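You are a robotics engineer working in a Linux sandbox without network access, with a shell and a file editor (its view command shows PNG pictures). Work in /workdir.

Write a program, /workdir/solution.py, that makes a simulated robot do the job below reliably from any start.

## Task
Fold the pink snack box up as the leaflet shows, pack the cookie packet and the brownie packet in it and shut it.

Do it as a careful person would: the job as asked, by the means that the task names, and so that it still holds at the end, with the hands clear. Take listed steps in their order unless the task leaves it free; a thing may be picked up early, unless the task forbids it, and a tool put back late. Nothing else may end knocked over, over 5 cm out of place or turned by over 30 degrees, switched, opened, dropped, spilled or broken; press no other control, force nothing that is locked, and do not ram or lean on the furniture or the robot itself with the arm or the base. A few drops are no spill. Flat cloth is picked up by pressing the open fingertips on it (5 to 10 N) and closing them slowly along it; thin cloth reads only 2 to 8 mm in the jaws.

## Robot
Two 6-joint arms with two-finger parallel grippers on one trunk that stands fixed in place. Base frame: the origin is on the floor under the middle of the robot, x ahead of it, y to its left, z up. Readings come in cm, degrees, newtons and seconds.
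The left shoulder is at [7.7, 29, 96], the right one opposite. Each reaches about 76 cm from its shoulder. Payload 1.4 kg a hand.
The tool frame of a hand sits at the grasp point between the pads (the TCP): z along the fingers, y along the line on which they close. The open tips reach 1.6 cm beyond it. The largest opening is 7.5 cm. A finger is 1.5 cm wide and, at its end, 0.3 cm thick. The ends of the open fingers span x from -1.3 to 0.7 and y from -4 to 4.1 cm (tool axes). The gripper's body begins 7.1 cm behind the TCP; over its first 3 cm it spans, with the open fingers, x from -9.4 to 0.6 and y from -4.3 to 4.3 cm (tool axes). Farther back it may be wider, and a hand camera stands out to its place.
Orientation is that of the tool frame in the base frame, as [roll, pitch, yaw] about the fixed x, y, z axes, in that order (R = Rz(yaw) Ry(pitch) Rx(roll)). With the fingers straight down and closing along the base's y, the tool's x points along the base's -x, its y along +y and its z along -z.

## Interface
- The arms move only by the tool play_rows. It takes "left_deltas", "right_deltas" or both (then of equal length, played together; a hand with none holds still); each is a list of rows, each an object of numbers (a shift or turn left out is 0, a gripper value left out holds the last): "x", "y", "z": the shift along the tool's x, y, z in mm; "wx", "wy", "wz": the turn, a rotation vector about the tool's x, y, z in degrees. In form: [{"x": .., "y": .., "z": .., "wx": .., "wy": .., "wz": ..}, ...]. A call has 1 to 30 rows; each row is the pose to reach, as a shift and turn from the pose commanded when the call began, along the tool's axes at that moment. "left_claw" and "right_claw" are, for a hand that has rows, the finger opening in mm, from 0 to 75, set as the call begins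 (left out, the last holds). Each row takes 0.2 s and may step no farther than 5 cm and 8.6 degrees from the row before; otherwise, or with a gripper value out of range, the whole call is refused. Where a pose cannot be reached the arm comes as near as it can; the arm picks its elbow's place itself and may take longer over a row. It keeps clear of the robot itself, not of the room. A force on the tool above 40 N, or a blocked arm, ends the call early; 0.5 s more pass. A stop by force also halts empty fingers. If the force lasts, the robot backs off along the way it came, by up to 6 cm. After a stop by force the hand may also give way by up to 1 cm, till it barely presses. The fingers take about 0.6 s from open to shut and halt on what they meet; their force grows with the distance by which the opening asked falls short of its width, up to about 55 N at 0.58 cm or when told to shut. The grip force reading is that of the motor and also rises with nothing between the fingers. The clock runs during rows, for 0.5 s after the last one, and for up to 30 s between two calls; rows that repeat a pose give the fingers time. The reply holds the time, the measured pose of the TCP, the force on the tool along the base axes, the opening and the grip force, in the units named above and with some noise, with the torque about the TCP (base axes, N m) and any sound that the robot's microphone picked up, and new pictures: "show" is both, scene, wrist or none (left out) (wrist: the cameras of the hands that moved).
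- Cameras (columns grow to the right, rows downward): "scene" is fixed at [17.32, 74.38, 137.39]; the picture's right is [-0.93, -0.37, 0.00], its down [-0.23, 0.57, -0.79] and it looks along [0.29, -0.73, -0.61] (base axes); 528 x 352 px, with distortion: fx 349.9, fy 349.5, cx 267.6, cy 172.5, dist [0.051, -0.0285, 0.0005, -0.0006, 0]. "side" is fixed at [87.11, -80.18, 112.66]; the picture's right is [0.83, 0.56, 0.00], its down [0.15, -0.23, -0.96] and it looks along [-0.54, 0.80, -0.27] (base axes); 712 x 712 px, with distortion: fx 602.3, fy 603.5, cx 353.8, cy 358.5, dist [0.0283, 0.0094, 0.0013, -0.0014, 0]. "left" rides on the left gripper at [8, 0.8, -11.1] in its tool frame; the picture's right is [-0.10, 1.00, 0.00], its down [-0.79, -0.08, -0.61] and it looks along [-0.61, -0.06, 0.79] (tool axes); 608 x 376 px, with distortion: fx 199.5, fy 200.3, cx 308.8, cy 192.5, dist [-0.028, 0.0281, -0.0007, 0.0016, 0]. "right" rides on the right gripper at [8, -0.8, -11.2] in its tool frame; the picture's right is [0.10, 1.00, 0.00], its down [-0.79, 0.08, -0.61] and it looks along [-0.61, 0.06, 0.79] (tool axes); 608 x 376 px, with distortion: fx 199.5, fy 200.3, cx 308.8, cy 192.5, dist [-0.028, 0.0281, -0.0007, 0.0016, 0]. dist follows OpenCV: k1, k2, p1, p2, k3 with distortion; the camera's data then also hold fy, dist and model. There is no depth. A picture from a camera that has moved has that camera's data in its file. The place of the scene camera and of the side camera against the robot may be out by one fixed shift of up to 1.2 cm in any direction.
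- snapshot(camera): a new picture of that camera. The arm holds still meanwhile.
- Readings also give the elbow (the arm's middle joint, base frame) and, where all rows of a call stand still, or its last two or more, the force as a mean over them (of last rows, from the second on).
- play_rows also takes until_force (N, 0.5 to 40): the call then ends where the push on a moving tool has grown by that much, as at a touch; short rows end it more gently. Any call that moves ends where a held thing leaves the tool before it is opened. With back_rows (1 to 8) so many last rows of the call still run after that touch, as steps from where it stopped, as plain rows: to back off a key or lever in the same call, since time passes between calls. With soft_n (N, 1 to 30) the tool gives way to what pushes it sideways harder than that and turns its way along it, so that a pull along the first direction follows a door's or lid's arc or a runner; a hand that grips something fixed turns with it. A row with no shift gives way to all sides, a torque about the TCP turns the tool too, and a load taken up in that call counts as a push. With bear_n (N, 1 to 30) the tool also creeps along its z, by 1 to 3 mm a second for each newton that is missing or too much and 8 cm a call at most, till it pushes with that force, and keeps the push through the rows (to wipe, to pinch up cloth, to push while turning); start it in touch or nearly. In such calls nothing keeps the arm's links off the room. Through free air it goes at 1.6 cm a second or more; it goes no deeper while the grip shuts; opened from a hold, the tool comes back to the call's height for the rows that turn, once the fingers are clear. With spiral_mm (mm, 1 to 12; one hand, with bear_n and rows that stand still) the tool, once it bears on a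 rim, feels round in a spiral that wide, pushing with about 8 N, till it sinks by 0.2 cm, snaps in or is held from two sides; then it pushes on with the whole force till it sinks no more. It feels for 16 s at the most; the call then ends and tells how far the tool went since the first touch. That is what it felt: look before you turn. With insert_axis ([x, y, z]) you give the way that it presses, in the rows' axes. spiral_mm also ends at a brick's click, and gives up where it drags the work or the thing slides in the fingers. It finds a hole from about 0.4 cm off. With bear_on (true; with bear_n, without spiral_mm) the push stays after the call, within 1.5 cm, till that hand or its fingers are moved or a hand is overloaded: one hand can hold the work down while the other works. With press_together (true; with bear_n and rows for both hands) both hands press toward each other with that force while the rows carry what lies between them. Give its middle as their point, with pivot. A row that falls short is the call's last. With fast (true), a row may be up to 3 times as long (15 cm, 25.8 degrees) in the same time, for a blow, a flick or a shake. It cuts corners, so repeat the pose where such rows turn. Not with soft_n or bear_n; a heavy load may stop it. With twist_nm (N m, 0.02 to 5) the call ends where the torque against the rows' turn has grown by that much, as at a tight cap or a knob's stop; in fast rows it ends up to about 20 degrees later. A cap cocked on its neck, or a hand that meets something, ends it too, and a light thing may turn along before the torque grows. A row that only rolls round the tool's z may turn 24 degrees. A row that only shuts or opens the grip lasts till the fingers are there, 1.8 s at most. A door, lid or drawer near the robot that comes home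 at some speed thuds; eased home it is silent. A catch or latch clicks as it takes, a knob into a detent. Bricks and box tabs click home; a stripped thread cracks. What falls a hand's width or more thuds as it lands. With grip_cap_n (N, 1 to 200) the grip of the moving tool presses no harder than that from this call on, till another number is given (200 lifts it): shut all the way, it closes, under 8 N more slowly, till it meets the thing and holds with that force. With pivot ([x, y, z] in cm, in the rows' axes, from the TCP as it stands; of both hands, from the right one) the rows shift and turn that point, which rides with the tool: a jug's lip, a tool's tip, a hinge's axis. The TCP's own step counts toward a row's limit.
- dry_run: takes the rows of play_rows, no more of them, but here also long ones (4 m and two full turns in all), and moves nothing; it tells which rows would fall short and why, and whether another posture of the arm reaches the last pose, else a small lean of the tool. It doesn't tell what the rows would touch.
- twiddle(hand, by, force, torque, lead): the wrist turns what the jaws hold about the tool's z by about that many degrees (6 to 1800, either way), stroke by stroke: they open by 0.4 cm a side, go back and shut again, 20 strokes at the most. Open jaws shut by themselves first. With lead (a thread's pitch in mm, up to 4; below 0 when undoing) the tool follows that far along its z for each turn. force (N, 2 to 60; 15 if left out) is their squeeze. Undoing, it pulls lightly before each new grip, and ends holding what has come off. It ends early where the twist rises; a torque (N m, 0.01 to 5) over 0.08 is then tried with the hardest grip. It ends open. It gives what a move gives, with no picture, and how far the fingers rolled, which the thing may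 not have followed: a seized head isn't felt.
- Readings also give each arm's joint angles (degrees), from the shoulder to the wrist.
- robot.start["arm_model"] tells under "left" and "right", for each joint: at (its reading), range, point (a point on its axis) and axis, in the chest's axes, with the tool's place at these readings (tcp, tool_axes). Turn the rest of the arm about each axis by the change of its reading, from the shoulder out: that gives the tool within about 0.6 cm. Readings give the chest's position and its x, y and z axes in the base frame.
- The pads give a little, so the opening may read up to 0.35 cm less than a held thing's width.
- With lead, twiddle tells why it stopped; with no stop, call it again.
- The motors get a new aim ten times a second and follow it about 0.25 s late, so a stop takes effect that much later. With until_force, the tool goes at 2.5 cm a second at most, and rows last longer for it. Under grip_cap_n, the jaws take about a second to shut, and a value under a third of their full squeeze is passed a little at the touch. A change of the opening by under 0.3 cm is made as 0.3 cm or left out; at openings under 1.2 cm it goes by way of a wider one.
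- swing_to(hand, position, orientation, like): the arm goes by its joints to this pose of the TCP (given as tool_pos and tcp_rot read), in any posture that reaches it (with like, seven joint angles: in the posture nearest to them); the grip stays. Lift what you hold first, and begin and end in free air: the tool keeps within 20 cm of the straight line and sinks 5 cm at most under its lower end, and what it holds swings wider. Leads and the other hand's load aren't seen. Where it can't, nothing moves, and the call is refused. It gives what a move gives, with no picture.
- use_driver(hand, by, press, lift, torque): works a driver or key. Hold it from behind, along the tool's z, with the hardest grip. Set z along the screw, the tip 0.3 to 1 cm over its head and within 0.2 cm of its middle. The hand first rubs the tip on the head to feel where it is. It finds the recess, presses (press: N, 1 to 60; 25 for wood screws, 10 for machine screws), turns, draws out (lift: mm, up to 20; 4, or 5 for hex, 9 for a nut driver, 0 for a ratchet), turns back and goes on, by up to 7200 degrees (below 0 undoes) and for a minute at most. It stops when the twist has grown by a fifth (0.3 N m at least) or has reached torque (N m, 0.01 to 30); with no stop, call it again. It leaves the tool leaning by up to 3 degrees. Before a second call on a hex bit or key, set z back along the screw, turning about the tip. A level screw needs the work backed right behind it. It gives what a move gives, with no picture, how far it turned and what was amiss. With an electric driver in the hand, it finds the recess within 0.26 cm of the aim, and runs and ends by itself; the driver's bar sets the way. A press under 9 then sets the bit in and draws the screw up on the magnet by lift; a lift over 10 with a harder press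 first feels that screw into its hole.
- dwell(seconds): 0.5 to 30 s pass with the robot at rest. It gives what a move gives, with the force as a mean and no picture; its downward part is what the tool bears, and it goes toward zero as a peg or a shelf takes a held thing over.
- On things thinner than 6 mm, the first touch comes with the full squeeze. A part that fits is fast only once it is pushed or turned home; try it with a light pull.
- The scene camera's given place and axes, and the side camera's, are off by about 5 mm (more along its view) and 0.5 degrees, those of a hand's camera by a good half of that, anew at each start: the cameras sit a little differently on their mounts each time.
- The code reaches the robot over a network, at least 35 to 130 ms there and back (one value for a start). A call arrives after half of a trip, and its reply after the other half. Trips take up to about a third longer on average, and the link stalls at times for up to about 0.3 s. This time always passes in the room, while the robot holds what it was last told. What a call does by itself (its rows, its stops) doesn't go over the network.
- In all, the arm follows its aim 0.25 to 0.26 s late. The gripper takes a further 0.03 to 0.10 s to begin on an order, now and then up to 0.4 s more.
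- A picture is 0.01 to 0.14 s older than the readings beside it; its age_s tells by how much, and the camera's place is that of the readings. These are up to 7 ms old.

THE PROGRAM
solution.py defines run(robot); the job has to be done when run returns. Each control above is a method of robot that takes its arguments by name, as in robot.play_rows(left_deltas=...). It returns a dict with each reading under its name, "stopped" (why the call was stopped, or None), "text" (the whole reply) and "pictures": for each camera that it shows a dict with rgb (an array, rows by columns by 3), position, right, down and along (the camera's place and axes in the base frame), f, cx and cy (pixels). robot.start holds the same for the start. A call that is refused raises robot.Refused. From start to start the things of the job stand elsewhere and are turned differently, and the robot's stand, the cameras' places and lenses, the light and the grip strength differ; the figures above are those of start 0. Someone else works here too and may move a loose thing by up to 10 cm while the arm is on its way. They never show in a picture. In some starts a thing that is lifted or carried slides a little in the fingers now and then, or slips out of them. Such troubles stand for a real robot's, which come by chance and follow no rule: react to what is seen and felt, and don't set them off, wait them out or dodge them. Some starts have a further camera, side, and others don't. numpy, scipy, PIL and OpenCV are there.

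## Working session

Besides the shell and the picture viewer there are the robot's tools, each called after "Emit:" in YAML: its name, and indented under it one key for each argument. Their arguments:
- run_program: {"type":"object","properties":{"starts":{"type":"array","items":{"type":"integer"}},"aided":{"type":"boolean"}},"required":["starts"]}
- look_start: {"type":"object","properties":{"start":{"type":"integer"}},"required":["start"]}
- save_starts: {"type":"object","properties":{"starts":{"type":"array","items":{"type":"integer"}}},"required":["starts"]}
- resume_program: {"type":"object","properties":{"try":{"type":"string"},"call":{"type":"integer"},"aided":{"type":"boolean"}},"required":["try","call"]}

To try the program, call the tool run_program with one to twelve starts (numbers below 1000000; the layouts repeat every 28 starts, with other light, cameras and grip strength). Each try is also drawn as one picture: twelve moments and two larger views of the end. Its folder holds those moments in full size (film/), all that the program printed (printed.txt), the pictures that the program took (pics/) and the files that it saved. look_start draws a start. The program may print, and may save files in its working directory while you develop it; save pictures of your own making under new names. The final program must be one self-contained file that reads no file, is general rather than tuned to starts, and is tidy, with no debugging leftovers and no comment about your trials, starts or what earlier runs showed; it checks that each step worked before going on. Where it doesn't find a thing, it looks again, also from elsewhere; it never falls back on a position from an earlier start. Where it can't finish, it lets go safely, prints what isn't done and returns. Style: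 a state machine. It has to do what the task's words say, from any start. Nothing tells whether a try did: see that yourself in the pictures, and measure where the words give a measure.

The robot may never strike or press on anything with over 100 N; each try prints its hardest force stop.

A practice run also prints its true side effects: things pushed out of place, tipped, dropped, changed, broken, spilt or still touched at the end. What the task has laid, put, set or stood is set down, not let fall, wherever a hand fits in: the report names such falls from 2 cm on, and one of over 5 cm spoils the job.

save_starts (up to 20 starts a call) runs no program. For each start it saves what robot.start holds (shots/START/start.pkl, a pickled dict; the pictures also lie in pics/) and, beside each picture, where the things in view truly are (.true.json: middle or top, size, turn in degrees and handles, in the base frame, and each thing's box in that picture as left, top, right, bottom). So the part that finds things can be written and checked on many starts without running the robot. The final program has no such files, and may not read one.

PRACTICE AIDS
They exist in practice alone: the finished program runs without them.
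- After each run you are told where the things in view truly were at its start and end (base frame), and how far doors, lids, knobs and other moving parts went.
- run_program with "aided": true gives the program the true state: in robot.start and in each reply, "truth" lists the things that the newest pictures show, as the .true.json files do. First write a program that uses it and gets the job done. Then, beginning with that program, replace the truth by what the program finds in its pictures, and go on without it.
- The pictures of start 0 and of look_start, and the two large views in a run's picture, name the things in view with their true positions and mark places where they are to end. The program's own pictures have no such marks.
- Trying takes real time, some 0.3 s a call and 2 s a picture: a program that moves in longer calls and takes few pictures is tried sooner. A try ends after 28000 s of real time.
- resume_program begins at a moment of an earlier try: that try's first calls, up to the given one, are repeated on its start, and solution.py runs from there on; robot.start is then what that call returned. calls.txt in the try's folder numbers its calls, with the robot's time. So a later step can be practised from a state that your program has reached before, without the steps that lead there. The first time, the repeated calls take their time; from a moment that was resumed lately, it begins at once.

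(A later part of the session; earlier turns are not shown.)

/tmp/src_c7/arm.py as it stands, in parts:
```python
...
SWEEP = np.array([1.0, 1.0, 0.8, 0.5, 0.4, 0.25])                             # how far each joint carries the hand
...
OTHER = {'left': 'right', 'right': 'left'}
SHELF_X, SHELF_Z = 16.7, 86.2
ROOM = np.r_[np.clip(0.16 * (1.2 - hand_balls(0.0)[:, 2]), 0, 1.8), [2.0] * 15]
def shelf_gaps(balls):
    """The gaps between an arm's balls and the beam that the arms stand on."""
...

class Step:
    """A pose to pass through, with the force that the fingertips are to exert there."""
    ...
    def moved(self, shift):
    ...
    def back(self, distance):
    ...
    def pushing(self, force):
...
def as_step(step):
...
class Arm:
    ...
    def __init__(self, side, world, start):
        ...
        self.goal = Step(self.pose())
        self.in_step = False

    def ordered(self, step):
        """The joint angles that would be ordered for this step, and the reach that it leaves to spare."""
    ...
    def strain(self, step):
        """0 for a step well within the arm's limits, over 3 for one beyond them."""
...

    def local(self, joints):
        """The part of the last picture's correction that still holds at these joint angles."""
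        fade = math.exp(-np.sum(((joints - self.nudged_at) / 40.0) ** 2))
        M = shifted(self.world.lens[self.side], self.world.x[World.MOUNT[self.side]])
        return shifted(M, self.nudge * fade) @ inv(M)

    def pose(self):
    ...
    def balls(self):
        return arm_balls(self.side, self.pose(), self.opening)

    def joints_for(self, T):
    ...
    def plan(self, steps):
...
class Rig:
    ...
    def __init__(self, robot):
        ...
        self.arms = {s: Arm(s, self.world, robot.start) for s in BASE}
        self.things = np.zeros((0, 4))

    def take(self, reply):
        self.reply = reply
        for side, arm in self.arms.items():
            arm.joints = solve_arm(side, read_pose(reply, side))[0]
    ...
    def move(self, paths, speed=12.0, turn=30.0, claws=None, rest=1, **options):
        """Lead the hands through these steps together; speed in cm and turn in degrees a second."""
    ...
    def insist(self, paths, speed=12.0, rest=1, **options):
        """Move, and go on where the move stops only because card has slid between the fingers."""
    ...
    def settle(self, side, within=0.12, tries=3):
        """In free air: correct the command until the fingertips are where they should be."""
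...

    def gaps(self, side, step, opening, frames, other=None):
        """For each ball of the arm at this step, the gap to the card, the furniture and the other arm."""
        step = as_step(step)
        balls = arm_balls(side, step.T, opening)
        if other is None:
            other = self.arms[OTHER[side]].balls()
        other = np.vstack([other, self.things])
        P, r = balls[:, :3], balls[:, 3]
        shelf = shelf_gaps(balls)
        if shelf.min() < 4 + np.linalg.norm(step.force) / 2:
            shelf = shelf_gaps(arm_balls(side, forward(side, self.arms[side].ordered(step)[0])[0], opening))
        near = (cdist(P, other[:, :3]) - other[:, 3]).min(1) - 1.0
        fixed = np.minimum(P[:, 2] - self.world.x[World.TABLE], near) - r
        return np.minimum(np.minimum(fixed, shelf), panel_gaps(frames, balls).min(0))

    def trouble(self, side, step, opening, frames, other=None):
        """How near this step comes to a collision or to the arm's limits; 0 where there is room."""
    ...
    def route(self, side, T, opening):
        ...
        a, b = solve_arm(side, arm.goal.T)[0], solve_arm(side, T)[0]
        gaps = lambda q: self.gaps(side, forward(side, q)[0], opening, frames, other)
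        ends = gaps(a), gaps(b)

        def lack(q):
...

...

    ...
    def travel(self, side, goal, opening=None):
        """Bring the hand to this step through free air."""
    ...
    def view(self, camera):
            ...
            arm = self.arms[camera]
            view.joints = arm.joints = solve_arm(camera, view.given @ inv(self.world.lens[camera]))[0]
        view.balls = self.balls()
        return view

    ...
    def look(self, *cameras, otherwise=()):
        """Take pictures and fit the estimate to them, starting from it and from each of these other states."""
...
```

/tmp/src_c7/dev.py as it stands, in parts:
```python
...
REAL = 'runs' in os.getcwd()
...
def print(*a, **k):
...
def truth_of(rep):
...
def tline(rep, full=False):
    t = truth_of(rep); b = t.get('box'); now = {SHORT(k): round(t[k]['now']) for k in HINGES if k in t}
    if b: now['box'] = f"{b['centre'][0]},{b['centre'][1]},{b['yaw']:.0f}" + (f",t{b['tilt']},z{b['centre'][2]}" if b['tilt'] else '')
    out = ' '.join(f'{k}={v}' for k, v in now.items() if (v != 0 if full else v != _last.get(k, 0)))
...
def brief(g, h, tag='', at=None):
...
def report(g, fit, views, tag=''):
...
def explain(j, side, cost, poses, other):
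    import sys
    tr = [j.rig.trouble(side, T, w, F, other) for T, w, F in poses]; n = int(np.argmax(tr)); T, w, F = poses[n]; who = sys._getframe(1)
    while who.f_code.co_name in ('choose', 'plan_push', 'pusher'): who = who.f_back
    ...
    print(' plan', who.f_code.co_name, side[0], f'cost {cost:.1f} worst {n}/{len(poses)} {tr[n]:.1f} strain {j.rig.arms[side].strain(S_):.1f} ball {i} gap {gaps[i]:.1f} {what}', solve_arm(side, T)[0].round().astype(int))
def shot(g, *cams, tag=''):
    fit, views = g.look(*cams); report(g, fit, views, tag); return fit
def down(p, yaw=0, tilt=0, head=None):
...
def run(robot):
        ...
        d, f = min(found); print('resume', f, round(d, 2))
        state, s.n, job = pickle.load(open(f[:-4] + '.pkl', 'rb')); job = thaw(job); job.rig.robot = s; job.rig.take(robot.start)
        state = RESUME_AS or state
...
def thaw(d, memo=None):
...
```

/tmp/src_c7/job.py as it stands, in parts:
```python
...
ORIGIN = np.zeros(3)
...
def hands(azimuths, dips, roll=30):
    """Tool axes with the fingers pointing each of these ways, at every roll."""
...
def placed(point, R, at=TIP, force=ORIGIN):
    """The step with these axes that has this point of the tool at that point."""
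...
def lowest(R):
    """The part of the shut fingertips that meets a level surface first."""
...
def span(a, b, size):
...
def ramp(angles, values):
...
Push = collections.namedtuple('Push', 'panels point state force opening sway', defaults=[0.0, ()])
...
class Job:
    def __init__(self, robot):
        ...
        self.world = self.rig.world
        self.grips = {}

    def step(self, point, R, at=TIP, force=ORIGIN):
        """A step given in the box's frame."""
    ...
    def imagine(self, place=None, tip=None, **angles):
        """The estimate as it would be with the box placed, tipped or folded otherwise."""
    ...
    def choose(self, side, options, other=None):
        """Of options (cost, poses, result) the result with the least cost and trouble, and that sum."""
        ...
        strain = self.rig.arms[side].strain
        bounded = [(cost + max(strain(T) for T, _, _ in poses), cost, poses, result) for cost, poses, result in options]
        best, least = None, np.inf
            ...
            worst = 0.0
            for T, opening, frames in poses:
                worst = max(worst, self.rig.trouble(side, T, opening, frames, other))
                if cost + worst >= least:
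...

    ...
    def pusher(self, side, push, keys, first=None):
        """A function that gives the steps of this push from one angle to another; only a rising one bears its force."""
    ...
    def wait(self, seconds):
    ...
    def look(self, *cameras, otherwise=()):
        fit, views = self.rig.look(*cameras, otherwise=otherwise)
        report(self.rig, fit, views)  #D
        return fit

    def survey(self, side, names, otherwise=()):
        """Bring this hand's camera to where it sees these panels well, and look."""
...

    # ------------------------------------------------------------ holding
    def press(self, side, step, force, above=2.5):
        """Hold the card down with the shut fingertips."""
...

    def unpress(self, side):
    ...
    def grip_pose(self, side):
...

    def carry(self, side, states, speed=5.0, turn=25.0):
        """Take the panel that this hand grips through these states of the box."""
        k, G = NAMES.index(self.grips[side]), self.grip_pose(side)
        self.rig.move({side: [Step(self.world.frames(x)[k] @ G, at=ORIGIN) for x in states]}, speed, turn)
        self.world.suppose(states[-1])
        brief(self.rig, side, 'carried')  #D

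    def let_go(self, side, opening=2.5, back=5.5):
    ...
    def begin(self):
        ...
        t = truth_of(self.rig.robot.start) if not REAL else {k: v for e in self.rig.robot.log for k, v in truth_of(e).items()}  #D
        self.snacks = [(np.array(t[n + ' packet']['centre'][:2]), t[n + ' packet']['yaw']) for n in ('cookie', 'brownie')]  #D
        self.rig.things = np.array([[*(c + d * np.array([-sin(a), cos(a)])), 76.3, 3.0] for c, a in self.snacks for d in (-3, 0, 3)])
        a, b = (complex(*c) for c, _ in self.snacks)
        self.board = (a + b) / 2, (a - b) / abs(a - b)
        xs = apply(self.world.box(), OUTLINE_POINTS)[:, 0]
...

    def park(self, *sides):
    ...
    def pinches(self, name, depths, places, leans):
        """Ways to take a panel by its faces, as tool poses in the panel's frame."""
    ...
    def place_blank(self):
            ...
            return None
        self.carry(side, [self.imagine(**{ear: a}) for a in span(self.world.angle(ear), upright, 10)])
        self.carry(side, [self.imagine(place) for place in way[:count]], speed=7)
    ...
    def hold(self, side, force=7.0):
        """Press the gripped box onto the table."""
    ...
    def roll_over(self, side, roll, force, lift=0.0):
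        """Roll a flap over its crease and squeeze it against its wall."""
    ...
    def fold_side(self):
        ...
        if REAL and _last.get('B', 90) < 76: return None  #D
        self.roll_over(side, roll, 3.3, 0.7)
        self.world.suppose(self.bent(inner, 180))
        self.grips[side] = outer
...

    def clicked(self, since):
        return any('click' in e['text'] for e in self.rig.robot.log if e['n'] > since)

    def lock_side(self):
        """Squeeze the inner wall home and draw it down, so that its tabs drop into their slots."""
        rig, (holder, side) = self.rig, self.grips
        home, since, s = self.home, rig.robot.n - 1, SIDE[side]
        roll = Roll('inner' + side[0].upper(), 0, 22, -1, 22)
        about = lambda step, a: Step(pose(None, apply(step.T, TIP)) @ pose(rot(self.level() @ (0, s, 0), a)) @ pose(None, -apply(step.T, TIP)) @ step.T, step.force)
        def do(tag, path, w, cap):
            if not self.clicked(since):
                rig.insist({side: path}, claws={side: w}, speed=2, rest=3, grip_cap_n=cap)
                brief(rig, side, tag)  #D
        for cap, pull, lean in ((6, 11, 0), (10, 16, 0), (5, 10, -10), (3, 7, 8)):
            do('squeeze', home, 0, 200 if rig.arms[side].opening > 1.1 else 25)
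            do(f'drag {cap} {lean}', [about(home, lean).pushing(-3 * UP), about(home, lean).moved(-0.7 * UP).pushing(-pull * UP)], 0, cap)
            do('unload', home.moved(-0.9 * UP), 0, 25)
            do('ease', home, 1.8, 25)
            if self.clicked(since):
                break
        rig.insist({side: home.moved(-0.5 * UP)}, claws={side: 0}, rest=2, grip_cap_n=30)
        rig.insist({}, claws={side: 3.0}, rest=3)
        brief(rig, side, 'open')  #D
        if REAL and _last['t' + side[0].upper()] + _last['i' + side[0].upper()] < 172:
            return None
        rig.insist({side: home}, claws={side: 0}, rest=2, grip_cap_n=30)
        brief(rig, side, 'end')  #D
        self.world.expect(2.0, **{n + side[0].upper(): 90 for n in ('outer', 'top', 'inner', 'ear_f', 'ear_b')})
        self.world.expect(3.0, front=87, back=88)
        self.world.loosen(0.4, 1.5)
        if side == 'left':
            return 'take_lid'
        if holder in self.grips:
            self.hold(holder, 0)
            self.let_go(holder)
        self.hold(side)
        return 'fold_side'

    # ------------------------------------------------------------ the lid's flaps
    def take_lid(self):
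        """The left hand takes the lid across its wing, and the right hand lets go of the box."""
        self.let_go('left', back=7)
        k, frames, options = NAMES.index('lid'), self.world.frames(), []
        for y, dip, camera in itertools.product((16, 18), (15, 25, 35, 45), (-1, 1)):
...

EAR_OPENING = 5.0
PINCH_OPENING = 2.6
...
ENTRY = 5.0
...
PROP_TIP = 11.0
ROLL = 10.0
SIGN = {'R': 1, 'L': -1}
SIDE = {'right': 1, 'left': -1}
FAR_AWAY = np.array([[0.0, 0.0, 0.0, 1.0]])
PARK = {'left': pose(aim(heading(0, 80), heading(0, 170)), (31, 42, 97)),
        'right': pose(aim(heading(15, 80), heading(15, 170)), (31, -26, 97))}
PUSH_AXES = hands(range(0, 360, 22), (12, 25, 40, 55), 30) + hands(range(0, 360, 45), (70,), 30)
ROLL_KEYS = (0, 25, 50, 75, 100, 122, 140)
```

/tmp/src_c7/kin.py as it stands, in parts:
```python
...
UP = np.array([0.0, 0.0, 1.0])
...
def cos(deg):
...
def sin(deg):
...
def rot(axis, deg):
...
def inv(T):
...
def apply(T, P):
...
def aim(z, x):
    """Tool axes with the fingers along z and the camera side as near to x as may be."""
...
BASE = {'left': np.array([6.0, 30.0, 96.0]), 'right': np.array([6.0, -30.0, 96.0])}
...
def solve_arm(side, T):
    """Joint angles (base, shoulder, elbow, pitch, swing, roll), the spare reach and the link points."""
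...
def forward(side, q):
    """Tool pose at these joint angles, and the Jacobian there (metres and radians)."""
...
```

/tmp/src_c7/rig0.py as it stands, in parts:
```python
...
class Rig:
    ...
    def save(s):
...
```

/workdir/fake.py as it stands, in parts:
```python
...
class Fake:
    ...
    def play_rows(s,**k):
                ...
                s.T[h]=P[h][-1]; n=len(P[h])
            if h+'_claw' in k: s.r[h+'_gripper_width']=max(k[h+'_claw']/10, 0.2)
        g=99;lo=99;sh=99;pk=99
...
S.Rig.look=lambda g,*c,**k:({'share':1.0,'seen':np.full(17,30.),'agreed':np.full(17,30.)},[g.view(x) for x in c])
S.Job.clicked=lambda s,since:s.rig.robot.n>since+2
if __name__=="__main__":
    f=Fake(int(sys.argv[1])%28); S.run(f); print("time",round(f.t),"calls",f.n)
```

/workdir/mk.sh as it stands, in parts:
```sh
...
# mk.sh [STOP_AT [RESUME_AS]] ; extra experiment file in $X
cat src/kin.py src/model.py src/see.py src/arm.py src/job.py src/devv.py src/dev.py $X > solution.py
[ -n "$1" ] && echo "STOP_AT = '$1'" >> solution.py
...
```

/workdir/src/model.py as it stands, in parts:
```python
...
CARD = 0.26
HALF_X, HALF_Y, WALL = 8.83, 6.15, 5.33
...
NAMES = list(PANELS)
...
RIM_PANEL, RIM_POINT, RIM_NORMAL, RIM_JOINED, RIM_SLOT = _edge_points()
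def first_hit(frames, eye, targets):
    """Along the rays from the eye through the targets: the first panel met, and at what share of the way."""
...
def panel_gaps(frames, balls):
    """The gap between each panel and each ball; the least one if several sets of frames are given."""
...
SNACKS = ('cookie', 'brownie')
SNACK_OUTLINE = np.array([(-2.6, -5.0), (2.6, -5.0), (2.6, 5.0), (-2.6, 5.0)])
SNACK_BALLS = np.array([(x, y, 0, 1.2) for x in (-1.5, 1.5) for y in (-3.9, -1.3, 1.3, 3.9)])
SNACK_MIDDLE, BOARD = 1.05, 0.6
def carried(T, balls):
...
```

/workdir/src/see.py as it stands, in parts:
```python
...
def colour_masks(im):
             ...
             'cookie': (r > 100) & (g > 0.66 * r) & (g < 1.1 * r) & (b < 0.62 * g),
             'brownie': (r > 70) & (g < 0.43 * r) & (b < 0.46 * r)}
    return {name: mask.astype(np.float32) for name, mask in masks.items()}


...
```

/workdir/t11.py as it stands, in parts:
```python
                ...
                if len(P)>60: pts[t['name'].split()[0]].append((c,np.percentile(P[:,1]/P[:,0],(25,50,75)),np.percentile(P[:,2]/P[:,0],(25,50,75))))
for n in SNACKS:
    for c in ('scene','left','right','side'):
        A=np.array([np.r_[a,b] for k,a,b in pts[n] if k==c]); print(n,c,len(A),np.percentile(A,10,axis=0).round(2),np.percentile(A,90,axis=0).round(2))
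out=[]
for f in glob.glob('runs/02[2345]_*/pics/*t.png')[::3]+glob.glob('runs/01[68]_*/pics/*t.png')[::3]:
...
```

```bash
cd /workdir; python3 - <<'EOF'
s=open('src/see.py').read()
s=s.replace("'brownie': (r > 70) & (g < 0.43 * r) & (b < 0.46 * r)}","'brownie': (r > 70) & (g < 0.58 * r) & (b < 0.53 * r) & (b > 0.68 * g) & (b < 1.1 * g)}")
open('src/see.py','w').write(s)

s=open('src/arm.py').read()
s=s.replace("""        self.in_step = False

    def ordered""","""        self.load = NO_BALLS
        self.in_step = False

    def ordered""")
s=s.replace("""SHELF_X, SHELF_Z =""","""NO_BALLS = np.zeros((0, 4))
SHELF_X, SHELF_Z =""")
s=s.replace('''    def local(self, joints):
        """The part of the last picture's correction that still holds at these joint angles."""
        fade = math.exp(-np.sum(((joints - self.nudged_at) / 40.0) ** 2))
        M = shifted(self.world.lens[self.side], self.world.x[World.MOUNT[self.side]])
        return shifted(M, self.nudge * fade) @ inv(M)
''','''    def faded(self, joints):
        """The part of the last picture's correction that still holds at these joint angles."""
        return self.nudge * math.exp(-np.sum(((joints - self.nudged_at) / 40.0) ** 2))

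    def local(self, joints):
        M = shifted(self.world.lens[self.side], self.world.x[World.MOUNT[self.side]])
        return shifted(M, self.faded(joints)) @ inv(M)
''')
s=s.replace("""        return arm_balls(self.side, self.pose(), self.opening)
""","""        return np.vstack([arm_balls(self.side, self.pose(), self.opening), carried(self.pose(), self.load)])
""")
s=s.replace("""        self.things = np.zeros((0, 4))

    def take(self, reply):
        self.reply = reply
""","""        self.things, self.clicks = NO_BALLS, 0

    def take(self, reply):
        self.reply = reply
        self.clicks += reply['text'].count('click')
""")
s=s.replace('''    def gaps(self, side, step, opening, frames, other=None):
        """For each ball of the arm at this step, the gap to the card, the furniture and the other arm."""
        step = as_step(step)
        balls = arm_balls(side, step.T, opening)
        if other is None:
            other = self.arms[OTHER[side]].balls()
        other = np.vstack([other, self.things])
        P, r = balls[:, :3], balls[:, 3]
        shelf = shelf_gaps(balls)
        if shelf.min() < 4 + np.linalg.norm(step.force) / 2:
            shelf = shelf_gaps(arm_balls(side, forward(side, self.arms[side].ordered(step)[0])[0], opening))
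        near = (cdist(P, other[:, :3]) - other[:, 3]).min(1) - 1.0
        fixed = np.minimum(P[:, 2] - self.world.x[World.TABLE], near) - r
        return np.minimum(np.minimum(fixed, shelf), panel_gaps(frames, balls).min(0))

    def trouble(self, side, step, opening, frames, other=None):''','''    def room(self, balls, frames, other):
        """For each ball, the gap to the card, the table, the packets and the other arm."""
        other = np.vstack([other, self.things])
        near = (cdist(balls[:, :3], other[:, :3]) - other[:, 3]).min(1) - 1.0
        fixed = np.minimum(balls[:, 2] - self.world.x[World.TABLE], near) - balls[:, 3]
        return np.minimum(fixed, panel_gaps(frames, balls).min(0))

    def gaps(self, side, step, opening, frames, other):
        """For each ball of the arm at this step, the gap to the nearest thing."""
        step = as_step(step)
        balls = arm_balls(side, step.T, opening)
        shelf = shelf_gaps(balls)
        if shelf.min() < 4 + np.linalg.norm(step.force) / 2:
            shelf = shelf_gaps(arm_balls(side, forward(side, self.arms[side].ordered(step)[0])[0], opening))
        return np.minimum(shelf, self.room(balls, frames, other))

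    def trouble(self, side, step, opening, frames, other):''')
s=s.replace("""        gaps = lambda q: self.gaps(side, forward(side, q)[0], opening, frames, other)
        ends = gaps(a), gaps(b)
""","""
        def gaps(q):
            T = forward(side, q)[0]
            own = self.gaps(side, T, opening, frames, other)
            return np.r_[own, self.room(carried(T, arm.load), frames, other)] if len(arm.load) else own
        ends = gaps(a), gaps(b)
""")
s=s.replace("""view.given @ inv(self.world.lens[camera]))[0]
""","""view.given @ inv(self.world.lens[camera]))[0]
            view.nudge = arm.faded(arm.joints)
""")
open('src/arm.py','w').write(s)

s=open('src/job.py').read()
a=s.index("    def clicked(self, since):"); b=s.index("EAR_OPENING = 5.0")
new='''    def lock_side(self):
        """Squeeze the inner wall home and draw it down, so that its tabs click into their slots."""
        rig, (holder, side) = self.rig, self.grips
        home, S = self.home, side[0].upper()

        def squeeze(path, force, opening=0):
            rig.insist({side: path}, claws={side: opening}, speed=2, rest=3, grip_cap_n=force)
            brief(rig, side, f'lock {force}')  #D
        for attempt, (grip, pull) in enumerate(((6, 11), (10, 16), (4, 9))):
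            if attempt:
                squeeze(home.moved(-0.9 * UP), 25)
                squeeze(home, 25, 1.8)
            if rig.clicks < 2:
                squeeze(home, 200 if rig.arms[side].opening > 1.1 else 25)
            if rig.clicks < 2:
                squeeze([home.pushing(-3 * UP), home.moved(-0.7 * UP).pushing(-pull * UP)], grip)
            if rig.clicks >= 2:
                break
        squeeze(home.moved(-0.7 * UP), 30)
        if rig.clicks < 2:
            return None
        squeeze(home.moved(-0.5 * UP), 200, 2.6)
        self.world.expect(0.2, **{n + S: angle for n, angle in LOCKED.items()})
        self.world.expect(2.0 if side == 'right' else 0.2, front=88.5, back=88.5)
        self.world.loosen(0.4, 1.5)
        if side == 'left':
            self.let_go(side, back=7)
        else:
            squeeze(home, 200)
        self.hold(holder, 0)
        self.let_go(holder, back=7)
        if side == 'left':
            return 'take_snack'
        self.hold(side)
        return 'fold_side'

    # ------------------------------------------------------------ packing
    def mind_snacks(self, *others):
        """Keep the arms clear of the packets, but for these."""
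        self.rig.things = np.vstack([NO_BALLS] + [carried(T, SNACK_BALLS) for n, T in self.snacks.items() if n not in others])

    def in_box(self, name):
        return inv(self.world.box()) @ self.snacks[name]

    def packed(self, name):
        """Whether this packet lies in one half of the box."""
        T = self.in_box(name)
        return 1.9 < abs(T[0, 3]) < 5.8 and abs(T[1, 3]) < 1.8 and abs(T[1, 1]) > 0.92

    def lying(self, T):
        """This pose of a packet at the height of what it lies on."""
        x, y, _ = np.abs(apply(inv(self.world.box()), T[:3, 3]))
        on_board = (complex(*T[:2, 3]) - self.board[0]) / self.board[1]
        floor = CARD if x < HALF_X and y < HALF_Y else BOARD * (abs(on_board.real) < 8.5 and abs(on_board.imag) < 7)
        return pose(T[:3, :3], (*T[:2, 3], self.world.x[World.TABLE] + floor + SNACK_MIDDLE))

    def spot(self, name, view):
        """Seek a packet in this view near where it was last seen; tells whether it shows."""
        T, share = self.world.locate([view], name, self.snacks[name], 17, 0.34, range(-90, 90, 12))
        if share > 0.3:
            T, share = self.world.locate([view], name, self.lying(T), 8.5, 0.15, range(-9, 10, 3))
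            self.snacks[name] = T
        spotted(self, name, view, T, share)  #D
        return share > 0.3

    def find_snack(self, name):
        """Look for a packet all over the table, with the fixed camera and then from above with the hands'."""
        table = pose(None, (48, -5, self.world.x[World.TABLE] + SNACK_MIDDLE))
        for camera, point in (('scene', None), ('right', (45, -15)), ('left', (42, 15)), ('right', (55, -35)), ('right', (32, -5))):
            self.park(*(side for side in BASE if side != camera))
            if point:
                self.vantage(camera, np.array([(*point, table[2, 3])]))
            T, share = self.world.locate([self.rig.view(camera)], name, table, 42, 0.45, range(0, 180, 12))
            if share > 0.3:
                self.snacks[name] = self.lying(T)
                return True
        return False

    def plan_snack(self, name):
        """The hand, its pose on this packet and in the box, with which the packet is easiest to pack."""
        frames, box, plans = self.world.frames(), self.world.box(), []
        halves = [-np.sign(self.in_box(n)[0, 3]) for n in SNACKS if n != name and self.packed(n)] or (1, -1)
        self.mind_snacks(*SNACKS)
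        for side in BASE:
            options = []
            for half, end, tilt, roll in itertools.product(halves, (0, 180), (30, 37, 44), (0, -8, 8)):
                G = placed(ORIGIN, aim((0, sin(tilt), -cos(tilt)), (0, -1, 0)), PAD).T
                grip = pose(rot(UP, end) @ rot((0, 1, 0), roll)) @ G
                slot = pose(rot((0, 1, 0), -9 * half), (3.25 * half, 0.3, CARD + SNACK_MIDDLE + 0.45))
                poses = [(pose(None, rise * UP) @ T, opening, frames) for rise in (0, 7)
                         for T, opening in ((self.snacks[name] @ grip, 7.0), (box @ slot @ G, 5.4))]
                options.append((abs(roll) / 10 + tilt / 100 + 0.4 * (side == 'left'), poses, (side, grip, G, slot)))
            plans.append(self.choose(side, options, arm_balls(OTHER[side], PARK[OTHER[side]], 7.5)))
        self.mind_snacks(name)
        return min(plans, key=lambda plan: plan[1])[0]

    def take_snack(self):
        """Take the next packet gently across its width, looking for it on the way down."""
        rig, name = self.rig, next(n for n in SNACKS if not self.packed(n))
        side, grip, G, slot = self.plan_snack(name)
        arm, above = rig.arms[side], lambda height: Step(self.snacks[name] @ grip, at=PAD).moved(height * UP)
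        self.park(OTHER[side])
        for height, allowed in ((7.0, 3.0), (3.0, 1.2)):
            rig.travel(side, above(height), 7.5)
            before = self.snacks[name]
            if not self.spot(name, rig.view(side)):
                return 'take_snack' if self.find_snack(name) else None
            if np.abs(apply(before, SNACK_BALLS[:, :3]) - apply(self.snacks[name], SNACK_BALLS[:, :3])).max() > allowed:
                return 'take_snack'
        rig.move({side: above(2.6)}, speed=4)
        rig.settle(side, 0.15)
        rig.move({side: above(0)}, speed=4)
        brief(rig, side, 'down')  #D
        rig.move({}, claws={side: 0}, rest=5, grip_cap_n=SNACK_GRIP)
        brief(rig, side, 'grip')  #D
        if arm.opening < 4 or arm.opening > 6:
            rig.insist({}, claws={side: 7.5}, grip_cap_n=200)
        rig.insist({side: above(7)}, speed=6)
        arm.load = carried(inv(G), SNACK_BALLS)
        self.cargo = side, name, G, slot
        return 'put_snack'

    def put_snack(self):
        """Carry the packet into its half of the box and set it down."""
        rig, (side, name, G, slot) = self.rig, self.cargo
        arm, above = rig.arms[side], lambda height: Step(self.world.box() @ slot @ G, at=PAD).moved(height * UP)
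        if 4 < arm.opening < 6:
            rig.travel(side, above(6.5))
        if 4 < arm.opening < 6:
            self.world.loosen(0.2, 0.7)
            self.look(side)
            held = arm.pose() @ inv(G)
            seen, share = self.world.locate(self.views, name, held, 9, 0.15, (0,))
            spotted(self, name, self.views[0], seen, share)  #D
            slid = (inv(held) @ seen)[1, 3] * (share > 0.35)
            print('slid', slid)  #D
            G = pose(None, (0, -slid, 0)) @ G
            rig.move({side: above(6)}, speed=4)
            rig.settle(side, 0.15)
            rig.insist({side: above(0)}, speed=4, rest=2)
            brief(rig, side, 'set')  #D
            rig.insist({}, claws={side: arm.opening + 0.8}, rest=3, grip_cap_n=200)
            rig.insist({side: above(7)}, speed=5)
            self.snacks[name] = self.lying(self.world.box() @ pose(None, slot[:3, 3]))
        arm.load = NO_BALLS
        self.world.loosen(0.4, 1.5)
        self.survey(side, ('base',))
        if not (self.spot(name, self.views[0]) or self.find_snack(name)):
            return None
        for other in SNACKS:
            if other != name and self.packed(other):
                self.spot(other, self.views[0])
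        self.mind_snacks(*filter(self.packed, SNACKS))
        return 'take_wings' if all(map(self.packed, SNACKS)) else 'take_snack'

    # ------------------------------------------------------------ the lid's flaps
    def through(self, **angles):
        """States that lead from the present one to these angles."""
        end = self.imagine(**angles)
        return [self.world.x + s * (end - self.world.x) for s in span(0, 1, 8 / max(np.abs(end - self.world.x).max(), 8))[1:]]

    def hand_at(self, side, x):
        """The balls of a gripping arm in this state of the box."""
        return arm_balls(side, self.world.frames(x)[NAMES.index(self.grips[side])] @ self.grip_pose(side), 0.3)

    def pinch_poses(self, name, G, states, others):
        k, frames = NAMES.index(name), [self.world.frames(x) for x in states]
        poses = [(F[k] @ G, 0.3, F, other) for F, other in zip(frames, others)]
        return poses[::-1] + [(frames[0][k] @ G @ pose(None, (0, 0, -d)), PINCH_OPENING, frames[0], others[0]) for d in (0, 4)]

    def take_wings(self):
        """Each hand takes the lid's wing on its side by its faces."""
        self.world.expect(2.5, lid=self.world.angle('lid'), tuck=0, wingL=0, wingR=0)
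        for side in BASE:
            name, options = 'wing' + side[0].upper(), []
            for bend in (WING_BEND, WING_BEND - 10, WING_BEND - 20):
                states = [self.imagine(**{name: a}) for a in span(0, bend, 45)]
                for G, _, v, lean in self.pinches(name, (3.8,), (19.5, 20.3), range(12, 61, 6)):
                    poses = self.pinch_poses(name, G, states, [FAR_AWAY] * len(states))
                    options.append(((WING_BEND - bend) / 10 + abs(lean - 33) / 100, poses, (G, bend)))
            G, self.bends[name] = self.choose(side, options)[0]
            self.park(*(other for other in BASE if other != side and other not in self.grips))
            if not self.take(side, name, G):
                return None
        return 'fold_wings'

    def fold_wings(self):
        """Turn each wing far beyond square while the other hand, swung aside, holds the box by its wing."""
        rig, left, right = self.rig, self.bends['wingL'], self.bends['wingR']

        def clear(aside):
            x = self.imagine(wingL=aside, wingR=right)
            a, b = self.hand_at('left', x), self.hand_at('right', x)
            return (cdist(a[:, :3], b[:, :3]) - a[:, 3:] - b[:, 3]).min() > 3
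        aside = next(filter(clear, range(75, 0, -5)), 0)
        print('aside', aside)  #D
        self.carry(self.through(wingL=left), speed=8, turn=35)
        self.wait(4)
        self.carry(self.through(wingL=aside, wingR=right), speed=8, turn=35)
        self.wait(4)
        self.carry(self.through(wingR=SPRING_BACK * right), speed=8, turn=35)
        self.let_go('right')
        brief(rig, 'right', 'free')  #D
        self.world.expect(4.0, wingR=SPRING_BACK * right)
        return 'fold_tuck'

    def fold_tuck(self):
        """The left hand holds the lid by its wing while the right hand turns the tuck flap over."""
        rig, options = self.rig, []
        for first, last, wing in itertools.product((30, 20), (0, -15), (70, 55, 40)):
            states = [self.imagine(lid=first + s * (last - first), tuck=s * TUCK_BEND, wingL=wing) for s in (0, 0.35, 0.7, 1)]
            others, k = [self.hand_at('left', x) for x in states], NAMES.index('wingL')
            cost = max(rig.trouble('left', F[k] @ self.grip_pose('left'), 0.3, F, FAR_AWAY) for F in map(self.world.frames, states[::3]))
            for G, _, _, _ in self.pinches('tuck', (3.8,), (-3, 0, 3), range(0, 61, 12)):
                options.append((cost + first / 100 - last / 40 - wing / 60, self.pinch_poses('tuck', G, states, others), (G, first, last, wing)))
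        G, first, last, wing = self.choose('right', options)[0]
        print('tuck', G[:3, 2:].T, first, last, wing)  #D
        self.carry(self.through(lid=first, wingL=wing))
        self.world.expect(3.0, lid=first, tuck=0)
        self.world.loosen(0.4, 1.5)
        if not self.take('right', 'tuck', G):
            return None
        self.carry(self.through(lid=last, tuck=TUCK_BEND), speed=8, turn=35)
        self.wait(2)
        self.carry(self.through(lid=first / 2, tuck=SPRING_BACK * TUCK_BEND), speed=8, turn=35)
        self.let_go('right')
        self.world.expect(5.0, tuck=SPRING_BACK * TUCK_BEND)
        self.park('right')
        self.carry(self.through(wingL=100), speed=8, turn=35)
        self.carry(self.through(wingL=SPRING_BACK * self.bends['wingL']), speed=8, turn=35)
        self.let_go('left')
        self.world.expect(4.0, lid=first / 2, wingL=self.world.angle('wingL'))
        self.world.loosen(0.5, 2.5)
        self.survey('left', ('front', 'outerL', 'wingL'))
        return 'close_lid'

    # ------------------------------------------------------------ closing
    def hold_ridge(self, states, force):
        """Hold the box down by the top of its left wall, with the fingers leaning away from the lid."""
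        frames, options = [self.world.frames(x) for x in states], []
        for v, lean, tilt, camera in itertools.product((-2, 0), (32, 40, 48), (-15, 0, 15, 30), (-1, 1)):
            R = rot((1, 0, 0), tilt) @ aim((sin(lean), 0, -cos(lean)), (0, camera, 0))
            step = self.step((-8.7, v, WALL + CARD), R, lowest(R))
            options.append((lean / 30 + abs(tilt) / 40, [(step.moved(0.2 * UP).pushing(-force * UP), 0, F) for F in frames], step))
        step = self.choose('left', options)[0]
        held = inv(self.world.box()) @ step.T
        self.rig.travel('left', step.moved(2.5 * UP), 0)
        self.look('left')
        self.press('left', Step(self.world.box() @ held, at=step.at), force, 1.2)

    def close_lid(self):
        """With one fingertip on the tuck flap, swing the lid down and lead the flap in behind the front wall."""
        rig, lid, tuck = self.rig, self.world.angle('lid'), self.world.angle('tuck')
        first = min(lid, 30)
        shape = ramp((first - 5, first, first + 15, 50, 60, 76), (tuck - 8, tuck, 85, 102, 114, 112))
        state = lambda a: self.imagine(lid=a, tuck=shape(a), **{n: max(self.world.angle(n), 88 * (a > 35)) for n in ('wingL', 'wingR')})
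        self.hold_ridge([state(a) for a in (first, 40, 60, 76)], 14)
        lead = Push(('tuck',), (-1.0, 25.9), state, ramp((first, 50, 60), (0.8, 3.0, 4.0)))
        push = self.pusher('right', lead, (first - 5, 38, 58, 76))
        rig.travel('right', push(first - 5, first - 5)[0].back(ENTRY), 0)
        self.look('right')
        rig.move({'right': push(first - 5, first - 5)[0]}, speed=6)
        last = first - 5  #D
        for a in (first + 15, 40, 50, 58, 64, 70, 76):  #D
            rig.move({'right': push(last, a)}, speed=4)  #D
            brief(rig, 'right', f'lid {a:.0f}')  #D
            last = a  #D
        self.wait(3)
        rig.move({'right': rig.arms['right'].goal.pushing(ORIGIN).moved(self.level() @ (0, -2.5, 2))}, speed=4)
        self.wait(1)
        brief(rig, 'right', 'off')  #D
        self.world.suppose(self.imagine(lid=72, tuck=95, wingL=88, wingR=88))
        self.world.expect(6.0, lid=72, tuck=95)
        self.look('right')
        return 'press_lid'

    def press_lid(self):
        """Press the lid home."""
        rig, first = self.rig, self.world.angle('lid') - 8
        home = Push(('lid',), (0.0, 22.0), lambda a: self.imagine(lid=a, tuck=90), ramp((first, 88, 93), (1.5, 3.0, 7.0)))
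        push = self.pusher('right', home, (first, 93))
        rig.travel('right', push(first, first)[0].back(3), 0)
        last = first  #D
        for a in (80, 86, 90, 93):  #D
            rig.move({'right': push(last, a)}, speed=3)  #D
            brief(rig, 'right', f'lid {a:.0f}')  #D
            last = a  #D
        self.wait(5)
        rig.move({'right': push(93, 70)}, speed=4)
        self.unpress('left')
        self.wait(3)
        brief(rig, 'right', 'off')  #D
        self.world.expect(3.0, lid=89, tuck=90)
        self.survey('right', ('front', 'lid'))
        self.park('left', 'right')
        return None


'''
s=s[:a]+new+s[b:]
s=s.replace("""ROLL = 10.0
""","""ROLL = 10.0
WING_BEND = 135.0
TUCK_BEND = 108.0
SPRING_BACK = 0.59
SNACK_GRIP = 4.0
PAD = np.array([0.0, 0.0, 1.1])
LOCKED = {'outer': 90, 'top': 84, 'inner': 96, 'ear_f': 90, 'ear_b': 90}
""")
s=s.replace("""        self.grips = {}

""","""        self.grips, self.snacks, self.bends, self.views = {}, {}, {}, []

""")
s=s.replace("max(strain(T) for T, _, _ in poses)","max(strain(T) for T, *_ in poses)")
s=s.replace("""            for T, opening, frames in poses:
                worst = max(worst, self.rig.trouble(side, T, opening, frames, other))""","""            for T, opening, frames, *near in poses:
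                worst = max(worst, self.rig.trouble(side, T, opening, frames, *near or [other]))""")
s=s.replace("""        fit, views = self.rig.look(*cameras, otherwise=otherwise)
        report(self.rig, fit, views)  #D
        return fit
""","""        fit, self.views = self.rig.look(*cameras, otherwise=otherwise)
        report(self.rig, fit, self.views)  #D
        return fit
""")
a=s.index("    def survey("); b=s.index("    # ------------------------------------------------------------ holding")
s=s[:a]+'''    def vantage(self, side, X):
        """Bring this hand's camera to where it sees these points well."""
        rig, frames = self.rig, self.world.frames()
        arm, other = rig.arms[side], rig.arms[OTHER[side]].balls()
        middle, lens, options = X.mean(0), self.world.lens[side][:3, 3], []
        now = solve_arm(side, arm.goal.T)[0]
        for R in hands(range(0, 360, 45), (80, 62, 45), 45):
            eye = middle - R @ (-0.25, 0, 0.97) * 23
            T = pose(R, eye - R @ lens)
            if arm.strain(T) < 0.5:
                seen = (first_hit(frames, eye, X)[1] > 0.96) & ~hidden(other, eye, X)
                turn = np.linalg.norm((solve_arm(side, T)[0] - now) * SWEEP)
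                options.append((3 * (1 - seen.mean()) + (turn / 60) ** 2 + R[2, 2] + 1, [(T, arm.opening, frames)], T))
        if options:
            rig.travel(side, self.choose(side, options)[0])

    def survey(self, side, names, otherwise=()):
        """Look at these panels from where they show well."""
        mine = np.isin(RIM_PANEL, [NAMES.index(n) for n in names])
        F = self.world.frames()[RIM_PANEL[mine]]
        self.vantage(side, np.einsum('nij,nj->ni', F[:, :3, :3], RIM_POINT[mine])[::3] + F[::3, :3, 3])
        return self.look(side, otherwise=otherwise)

'''+s[b:]
s=s.replace('''    def carry(self, side, states, speed=5.0, turn=25.0):
        """Take the panel that this hand grips through these states of the box."""
        k, G = NAMES.index(self.grips[side]), self.grip_pose(side)
        self.rig.move({side: [Step(self.world.frames(x)[k] @ G, at=ORIGIN) for x in states]}, speed, turn)
        self.world.suppose(states[-1])
        brief(self.rig, side, 'carried')  #D
''','''    def carry(self, states, speed=5.0, turn=25.0):
        """Take the panels that the hands grip through these states of the box."""
        frames, grips = [self.world.frames(x) for x in states], {side: self.grip_pose(side) for side in self.grips}
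        self.rig.move({side: [Step(F[NAMES.index(self.grips[side])] @ G, at=ORIGIN) for F in frames] for side, G in grips.items()}, speed, turn)
        self.world.suppose(states[-1])
        for side in grips: brief(self.rig, side, 'carried')  #D
''')
import re
s=re.sub(r"self\.carry\((side|holder|'left'), ","self.carry(",s)
s=s.replace("""        self.snacks = [(np.array(t[n + ' packet']['centre'][:2]), t[n + ' packet']['yaw']) for n in ('cookie', 'brownie')]  #D
        self.rig.things = np.array([[*(c + d * np.array([-sin(a), cos(a)])), 76.3, 3.0] for c, a in self.snacks for d in (-3, 0, 3)])
        a, b = (complex(*c) for c, _ in self.snacks)
""","""        self.snacks = {n: pose(rot(UP, t[n + ' packet']['yaw']), t[n + ' packet']['centre']) for n in SNACKS}  #D
        self.mind_snacks()
        a, b = (complex(*T[:2, 3]) for T in self.snacks.values())
""")
s=s.replace("""        self.roll_over(side, roll, 3.3, 0.7)
""","""        rig.clicks = 0
        self.roll_over(side, roll, 3.3, 0.7)
""")
open('src/job.py','w').write(s)

s=open('src/dev.py').read()
s=s.replace("tr = [j.rig.trouble(side, T, w, F, other) for T, w, F in poses]; n = int(np.argmax(tr)); T, w, F = poses[n]; who","poses = [(*p, other)[:4] for p in poses]; tr = [j.rig.trouble(side, *p) for p in poses]; n = int(np.argmax(tr)); T, w, F, other = poses[n]; who")
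s=s.replace("""    if b: now['box']""","""    for n in SNACKS:
        p = t.get(n + ' packet')
        if p: now[n[:2]] = f"{p['centre'][0]},{p['centre'][1]},{p['centre'][2]},{p['yaw']:.0f}" + (f",t{p['tilt']}" if p['tilt'] else '')
    if b: now['box']""")
s=s.replace("def shot(g,","""def spotted(j, name, view, T, share):
    if not REAL: return
    p = truth_of(j.rig.robot.log[-1]).get(name + ' packet'); im = view.rgb.copy()
    cv2.polylines(im, [view.project(j.world.camera(view), apply(T, np.c_[SNACK_OUTLINE, [0] * 4])).round().astype(np.int32)], True, (0, 255, 0))
    Image.fromarray(im).save(f's{j.rig.robot.n:03d}_{name}.jpg', quality=90)
    print(j.rig.robot.n, 'spot', name, view.name[0], f'{share:.2f}', *((T[:3, 3] - p['centre']).round(1), round((math.degrees(math.atan2(T[1, 0], T[0, 0])) - p['yaw'] + 90) % 180 - 90)) if p else [T[:3, 3]])
def upgrade(j):
    if isinstance(j.snacks, list):
        j.snacks = {n: pose(rot(UP, a), (*c, 77.65)) for n, (c, a) in zip(SNACKS, j.snacks)}; j.bends = {}; j.rig.clicks = 0; j.mind_snacks()
        for a in j.rig.arms.values(): a.load = NO_BALLS
def after_lock(self):
    self.world.expect(0.2, front=88.5, back=88.5, **{n + S: angle for n, angle in LOCKED.items() for S in 'LR'})
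    self.world.loosen(0.4, 1.5)
    self.let_go('left', back=7); self.hold('right', 0); self.let_go('right', back=7)
    return 'take_snack'
Job.after_lock = after_lock
def shot(g,""")
s=s.replace("job = thaw(job); job.rig.robot = s;","job = thaw(job); upgrade(job); job.rig.robot = s;")
open('src/dev.py','w').write(s)

s=open('fake.py').read()
s=s.replace("S.Job.clicked=lambda s,since:s.rig.robot.n>since+2\n","S.Job.spot=lambda *a:True\n")
s=s.replace("            if h+'_claw' in k: s.r[h+'_gripper_width']=max(k[h+'_claw']/10, 0.2)","            if h+'_claw' in k: s.r[h+'_gripper_width']=max(k[h+'_claw']/10, 5.0 if k.get('grip_cap_n')==S.SNACK_GRIP else 0.2)\n        s.r['text']='click click' if k.get('grip_cap_n')==6 else ''")
open('fake.py','w').write(s)
EOF
./mk.sh; time python3 fake.py 25 2>&1 | tail -40
```

```text
== 45 t72 -> prop_lid 
== 55 t89 -> raise_front 
== 64 t114 -> raise_back 
== 75 t137 -> set_back 
 plan set_back r cost 5.0 worst 0/18 1.4 strain 0.0 ball 20 gap -0.0 wingR [ 12  66  68   8 148 102]
== 86 t175 -> take_front 
== 96 t190 -> fold_ears 
shift to [ 44.   0. -90.]
== 118 t232 -> hand_over 
== 128 t243 -> fold_ears 
== 145 t276 -> square_back 
 plan square_back r cost 2.5 worst 0/6 1.2 strain 0.0 ball 44 gap 0.1 wingR [  6  70  57  13 164  41]
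== 149 t285 -> fold_side 
side Roll(flap='innerR', place=0, tilt=22, camera=-1, lean=22) 50
== 164 t307 -> lock_side 
166   >> click click
== 173 t321 -> fold_side 
side Roll(flap='innerL', place=-1, tilt=22, camera=-1, lean=22) 50
== 188 t344 -> lock_side 
190   >> click click
== 197 t358 -> take_snack 
 plan plan_snack l cost 343.0 worst 2/4 341.4 strain 333.2 ball 70 gap -0.9 wingR [-41  81  14  41  85  -7]
 plan plan_snack r cost 5.4 worst 2/4 4.2 strain 0.0 ball 71 gap -0.1 wingR [17 43 81 23 58 50]
== 206 t372 -> put_snack 
slid 0.0
== 215 t388 -> take_snack 
 plan plan_snack l cost 414.8 worst 2/4 413.2 strain 413.2 ball 0 gap 8.4 table [-49  81  14  41  91 -12]
== 223 t401 -> put_snack 
slid 0.0
call 228 arms gap 32.4 table 6.7 shelf 15.2 packets 0.4
== 232 t415 -> take_wings 
== 246 t435 -> fold_wings 
aside 40
== 253 t458 -> fold_tuck 
tuck [[ 0.   -1.    0.  ]
 [ 3.   27.25  0.13]] 30 -15 40
== 273 t491 -> close_lid 
== 292 t520 -> press_lid 
== 305 t550 -> None 
time 550 calls 305
real	1m44.037s
user	1m34.853s
sys	0m0.694s
```

```bash
cd /workdir; python3 - <<'EOF'
s=open('src/dev.py').read()
s=s.replace("""    self.let_go('left', back=7); self.hold('right', 0); self.let_go('right', back=7)
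""","""    self.hold('right', 0); self.let_go('right', back=7); self.park('right')
    self.carry([self.imagine((43.5, y, -90)) for y in (1, 3, 5)]); self.let_go('left', back=7)
    self.world.loosen(0.4, 1.5); self.survey('left', ('base',))
""")
open('src/dev.py','w').write(s)
EOF
cat > fkall.sh <<'EOF'
#!/bin/bash
# kinematic dry runs of the given layouts, from a frozen copy; results in fk/N.txt
mkdir -p fk; cat src/kin.py src/model.py src/see.py src/arm.py src/job.py src/devv.py src/dev.py > fk/solution.py; cp fake.py fk/; ln -sfn ../shots fk/shots
cd fk; for s in "$@"; do OMP_NUM_THREADS=1 OPENBLAS_NUM_THREADS=1 nice -n 19 python3 fake.py $s > $s.txt 2>&1; done
EOF
chmod +x fkall.sh; ./mk.sh "" after_lock; (setsid ./fkall.sh 16 1 10 20 26 0 8 13 21 6 11 18 22 12 9 27 5 2 3 4 7 14 15 17 19 23 24 > /dev/null 2>&1 &)
```

```text
(no output)
```

Emit:
resume_program:
  try: "025_start25"
  call: 207
  aided: true

```text
start 25: the program ran to its end; ended at 501 s after 10 calls; force stops 0; side effects: none; picture: runs/026_start25/film.png
truly, at the start (base frame, cm): pink snack box middle [45.2, 7.1, 76.1], turned -106.0 degrees; cookie packet middle [60.1, -20.4, 77.6], turned -130.0 degrees; pink snack box inside top [45.6, 7.0, 76.3], turned -106.0 degrees; brownie packet middle [54.5, -27.2, 77.6], turned -130.0 degrees; pink snack box front wall middle [36.8, 9.5, 76.1], turned to 0.0 degrees (shut 90.0, open 0.0); pink snack box right front ear middle [33.8, -1.3, 76.1], turned to -0.0 degrees (shut 90.0, open 0.0); pink snack box left front ear middle [39.9, 20.3, 76.1], turned to -0.0 degrees (shut 90.0, open 0.0); pink snack box right outer wall middle [42.1, -3.9, 76.1], turned to 0.0 degrees (shut 90.0, open 0.0); pink snack box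 right wall top middle [41.2, -6.8, 76.1], turned to 0.0 degrees (shut 90.0, open 0.0); pink snack box left outer wall middle [48.3, 18.2, 76.1], turned to 0.0 degrees (shut 90.0, open 0.0); pink snack box right inner wall middle [40.4, -9.6, 76.1], turned to 0.0 degrees (shut 90.0, open 0.0); pink snack box left wall top middle [49.2, 21.1, 76.1], turned to 0.0 degrees (shut 90.0, open 0.0); pink snack box back wall middle [53.7, 4.7, 76.1], turned to -0.0 degrees (shut 90.0, open 0.0); pink snack box left inner wall middle [50.0, 23.9, 76.1], turned to 0.0 degrees (shut 90.0, open 0.0); pink snack box right back ear middle [50.5, -6.0, 76.1], turned to 0.0 degrees (shut 90.0, open 0.0); pink snack box left back ear middle [56.6, 15.5, 76.1], turned to 0.0 degrees (shut 90.0, open 0.0)
truly, at the end (base frame, cm): pink snack box middle [43.4, 4.8, 76.1], turned -90.0 degrees; cookie packet middle [60.1, -20.4, 77.6], turned -130.0 degrees; pink snack box inside top [43.8, 4.8, 76.3], turned -90.0 degrees; brownie packet middle [54.5, -27.2, 77.6], turned -130.0 degrees; pink snack box left wall top middle [43.4, 13.3, 81.5], turned to 84.4 degrees (shut 90.0, open 0.0); pink snack box lid middle [49.7, 4.8, 87.4], turned to 0.3 degrees (shut 90.0, open 0.0); pink snack box left inner wall middle [43.4, 12.9, 78.9], turned to 94.8 degrees (shut 90.0, open 0.0); pink snack box left front ear middle [39.9, 13.3, 78.7], turned to 89.5 degrees (shut 90.0, open 0.0); pink snack box left outer wall middle [43.4, 13.6, 78.8], turned to 89.5 degrees (shut 90.0, open 0.0); pink snack box left lid wing middle [49.7, 14.4, 87.6], turned to -0.4 degrees (shut 90.0, open 0.0); pink snack box front wall middle [37.2, 4.8, 78.8], turned to 89.3 degrees (shut 90.0, open 0.0); pink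 snack box left back ear middle [46.8, 13.3, 78.7], turned to 89.5 degrees (shut 90.0, open 0.0); pink snack box back wall middle [49.6, 4.8, 78.8], turned to 89.2 degrees (shut 90.0, open 0.0); pink snack box tuck flap middle [49.8, 4.8, 95.7], turned to -0.7 degrees (shut 90.0, open 0.0); pink snack box right wall top middle [43.4, -3.8, 81.5], turned to 83.7 degrees (shut 90.0, open 0.0); pink snack box right inner wall middle [43.4, -3.4, 78.9], turned to 95.5 degrees (shut 90.0, open 0.0)
truly, parts that move: pink snack box front wall turns from 90 (shut) to 0 (open) degrees: 0 at the start, 0 to 89.3 on the way, 89.3 at the end; pink snack box right front ear turns from 90 (shut) to 0 (open) degrees: -0 at the start, -0 to 149 on the way, 89.5 at the end; pink snack box left front ear turns from 90 (shut) to 0 (open) degrees: -0 at the start, -0 to 97 on the way, 89.5 at the end; pink snack box right outer wall turns from 90 (shut) to 0 (open) degrees: 0 at the start, 0 to 90.5 on the way, 89.5 at the end; pink snack box right wall top turns from 90 (shut) to 0 (open) degrees: 0 at the start, 0 to 83.7 on the way, 83.7 at the end; pink snack box left outer wall turns from 90 (shut) to 0 (open) degrees: 0 at the start, 0 to 90.7 on the way, 89.5 at the end; pink snack box right inner wall turns from 90 (shut) to 0 (open) degrees: 0 at the start, 0 to 110 on the way, 95.5 at the end; pink snack box left wall top turns from 90 (shut) to 0 (open) degrees: 0 at the start, -0.6 to 98.6 on the way, 84.4 at the end
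```

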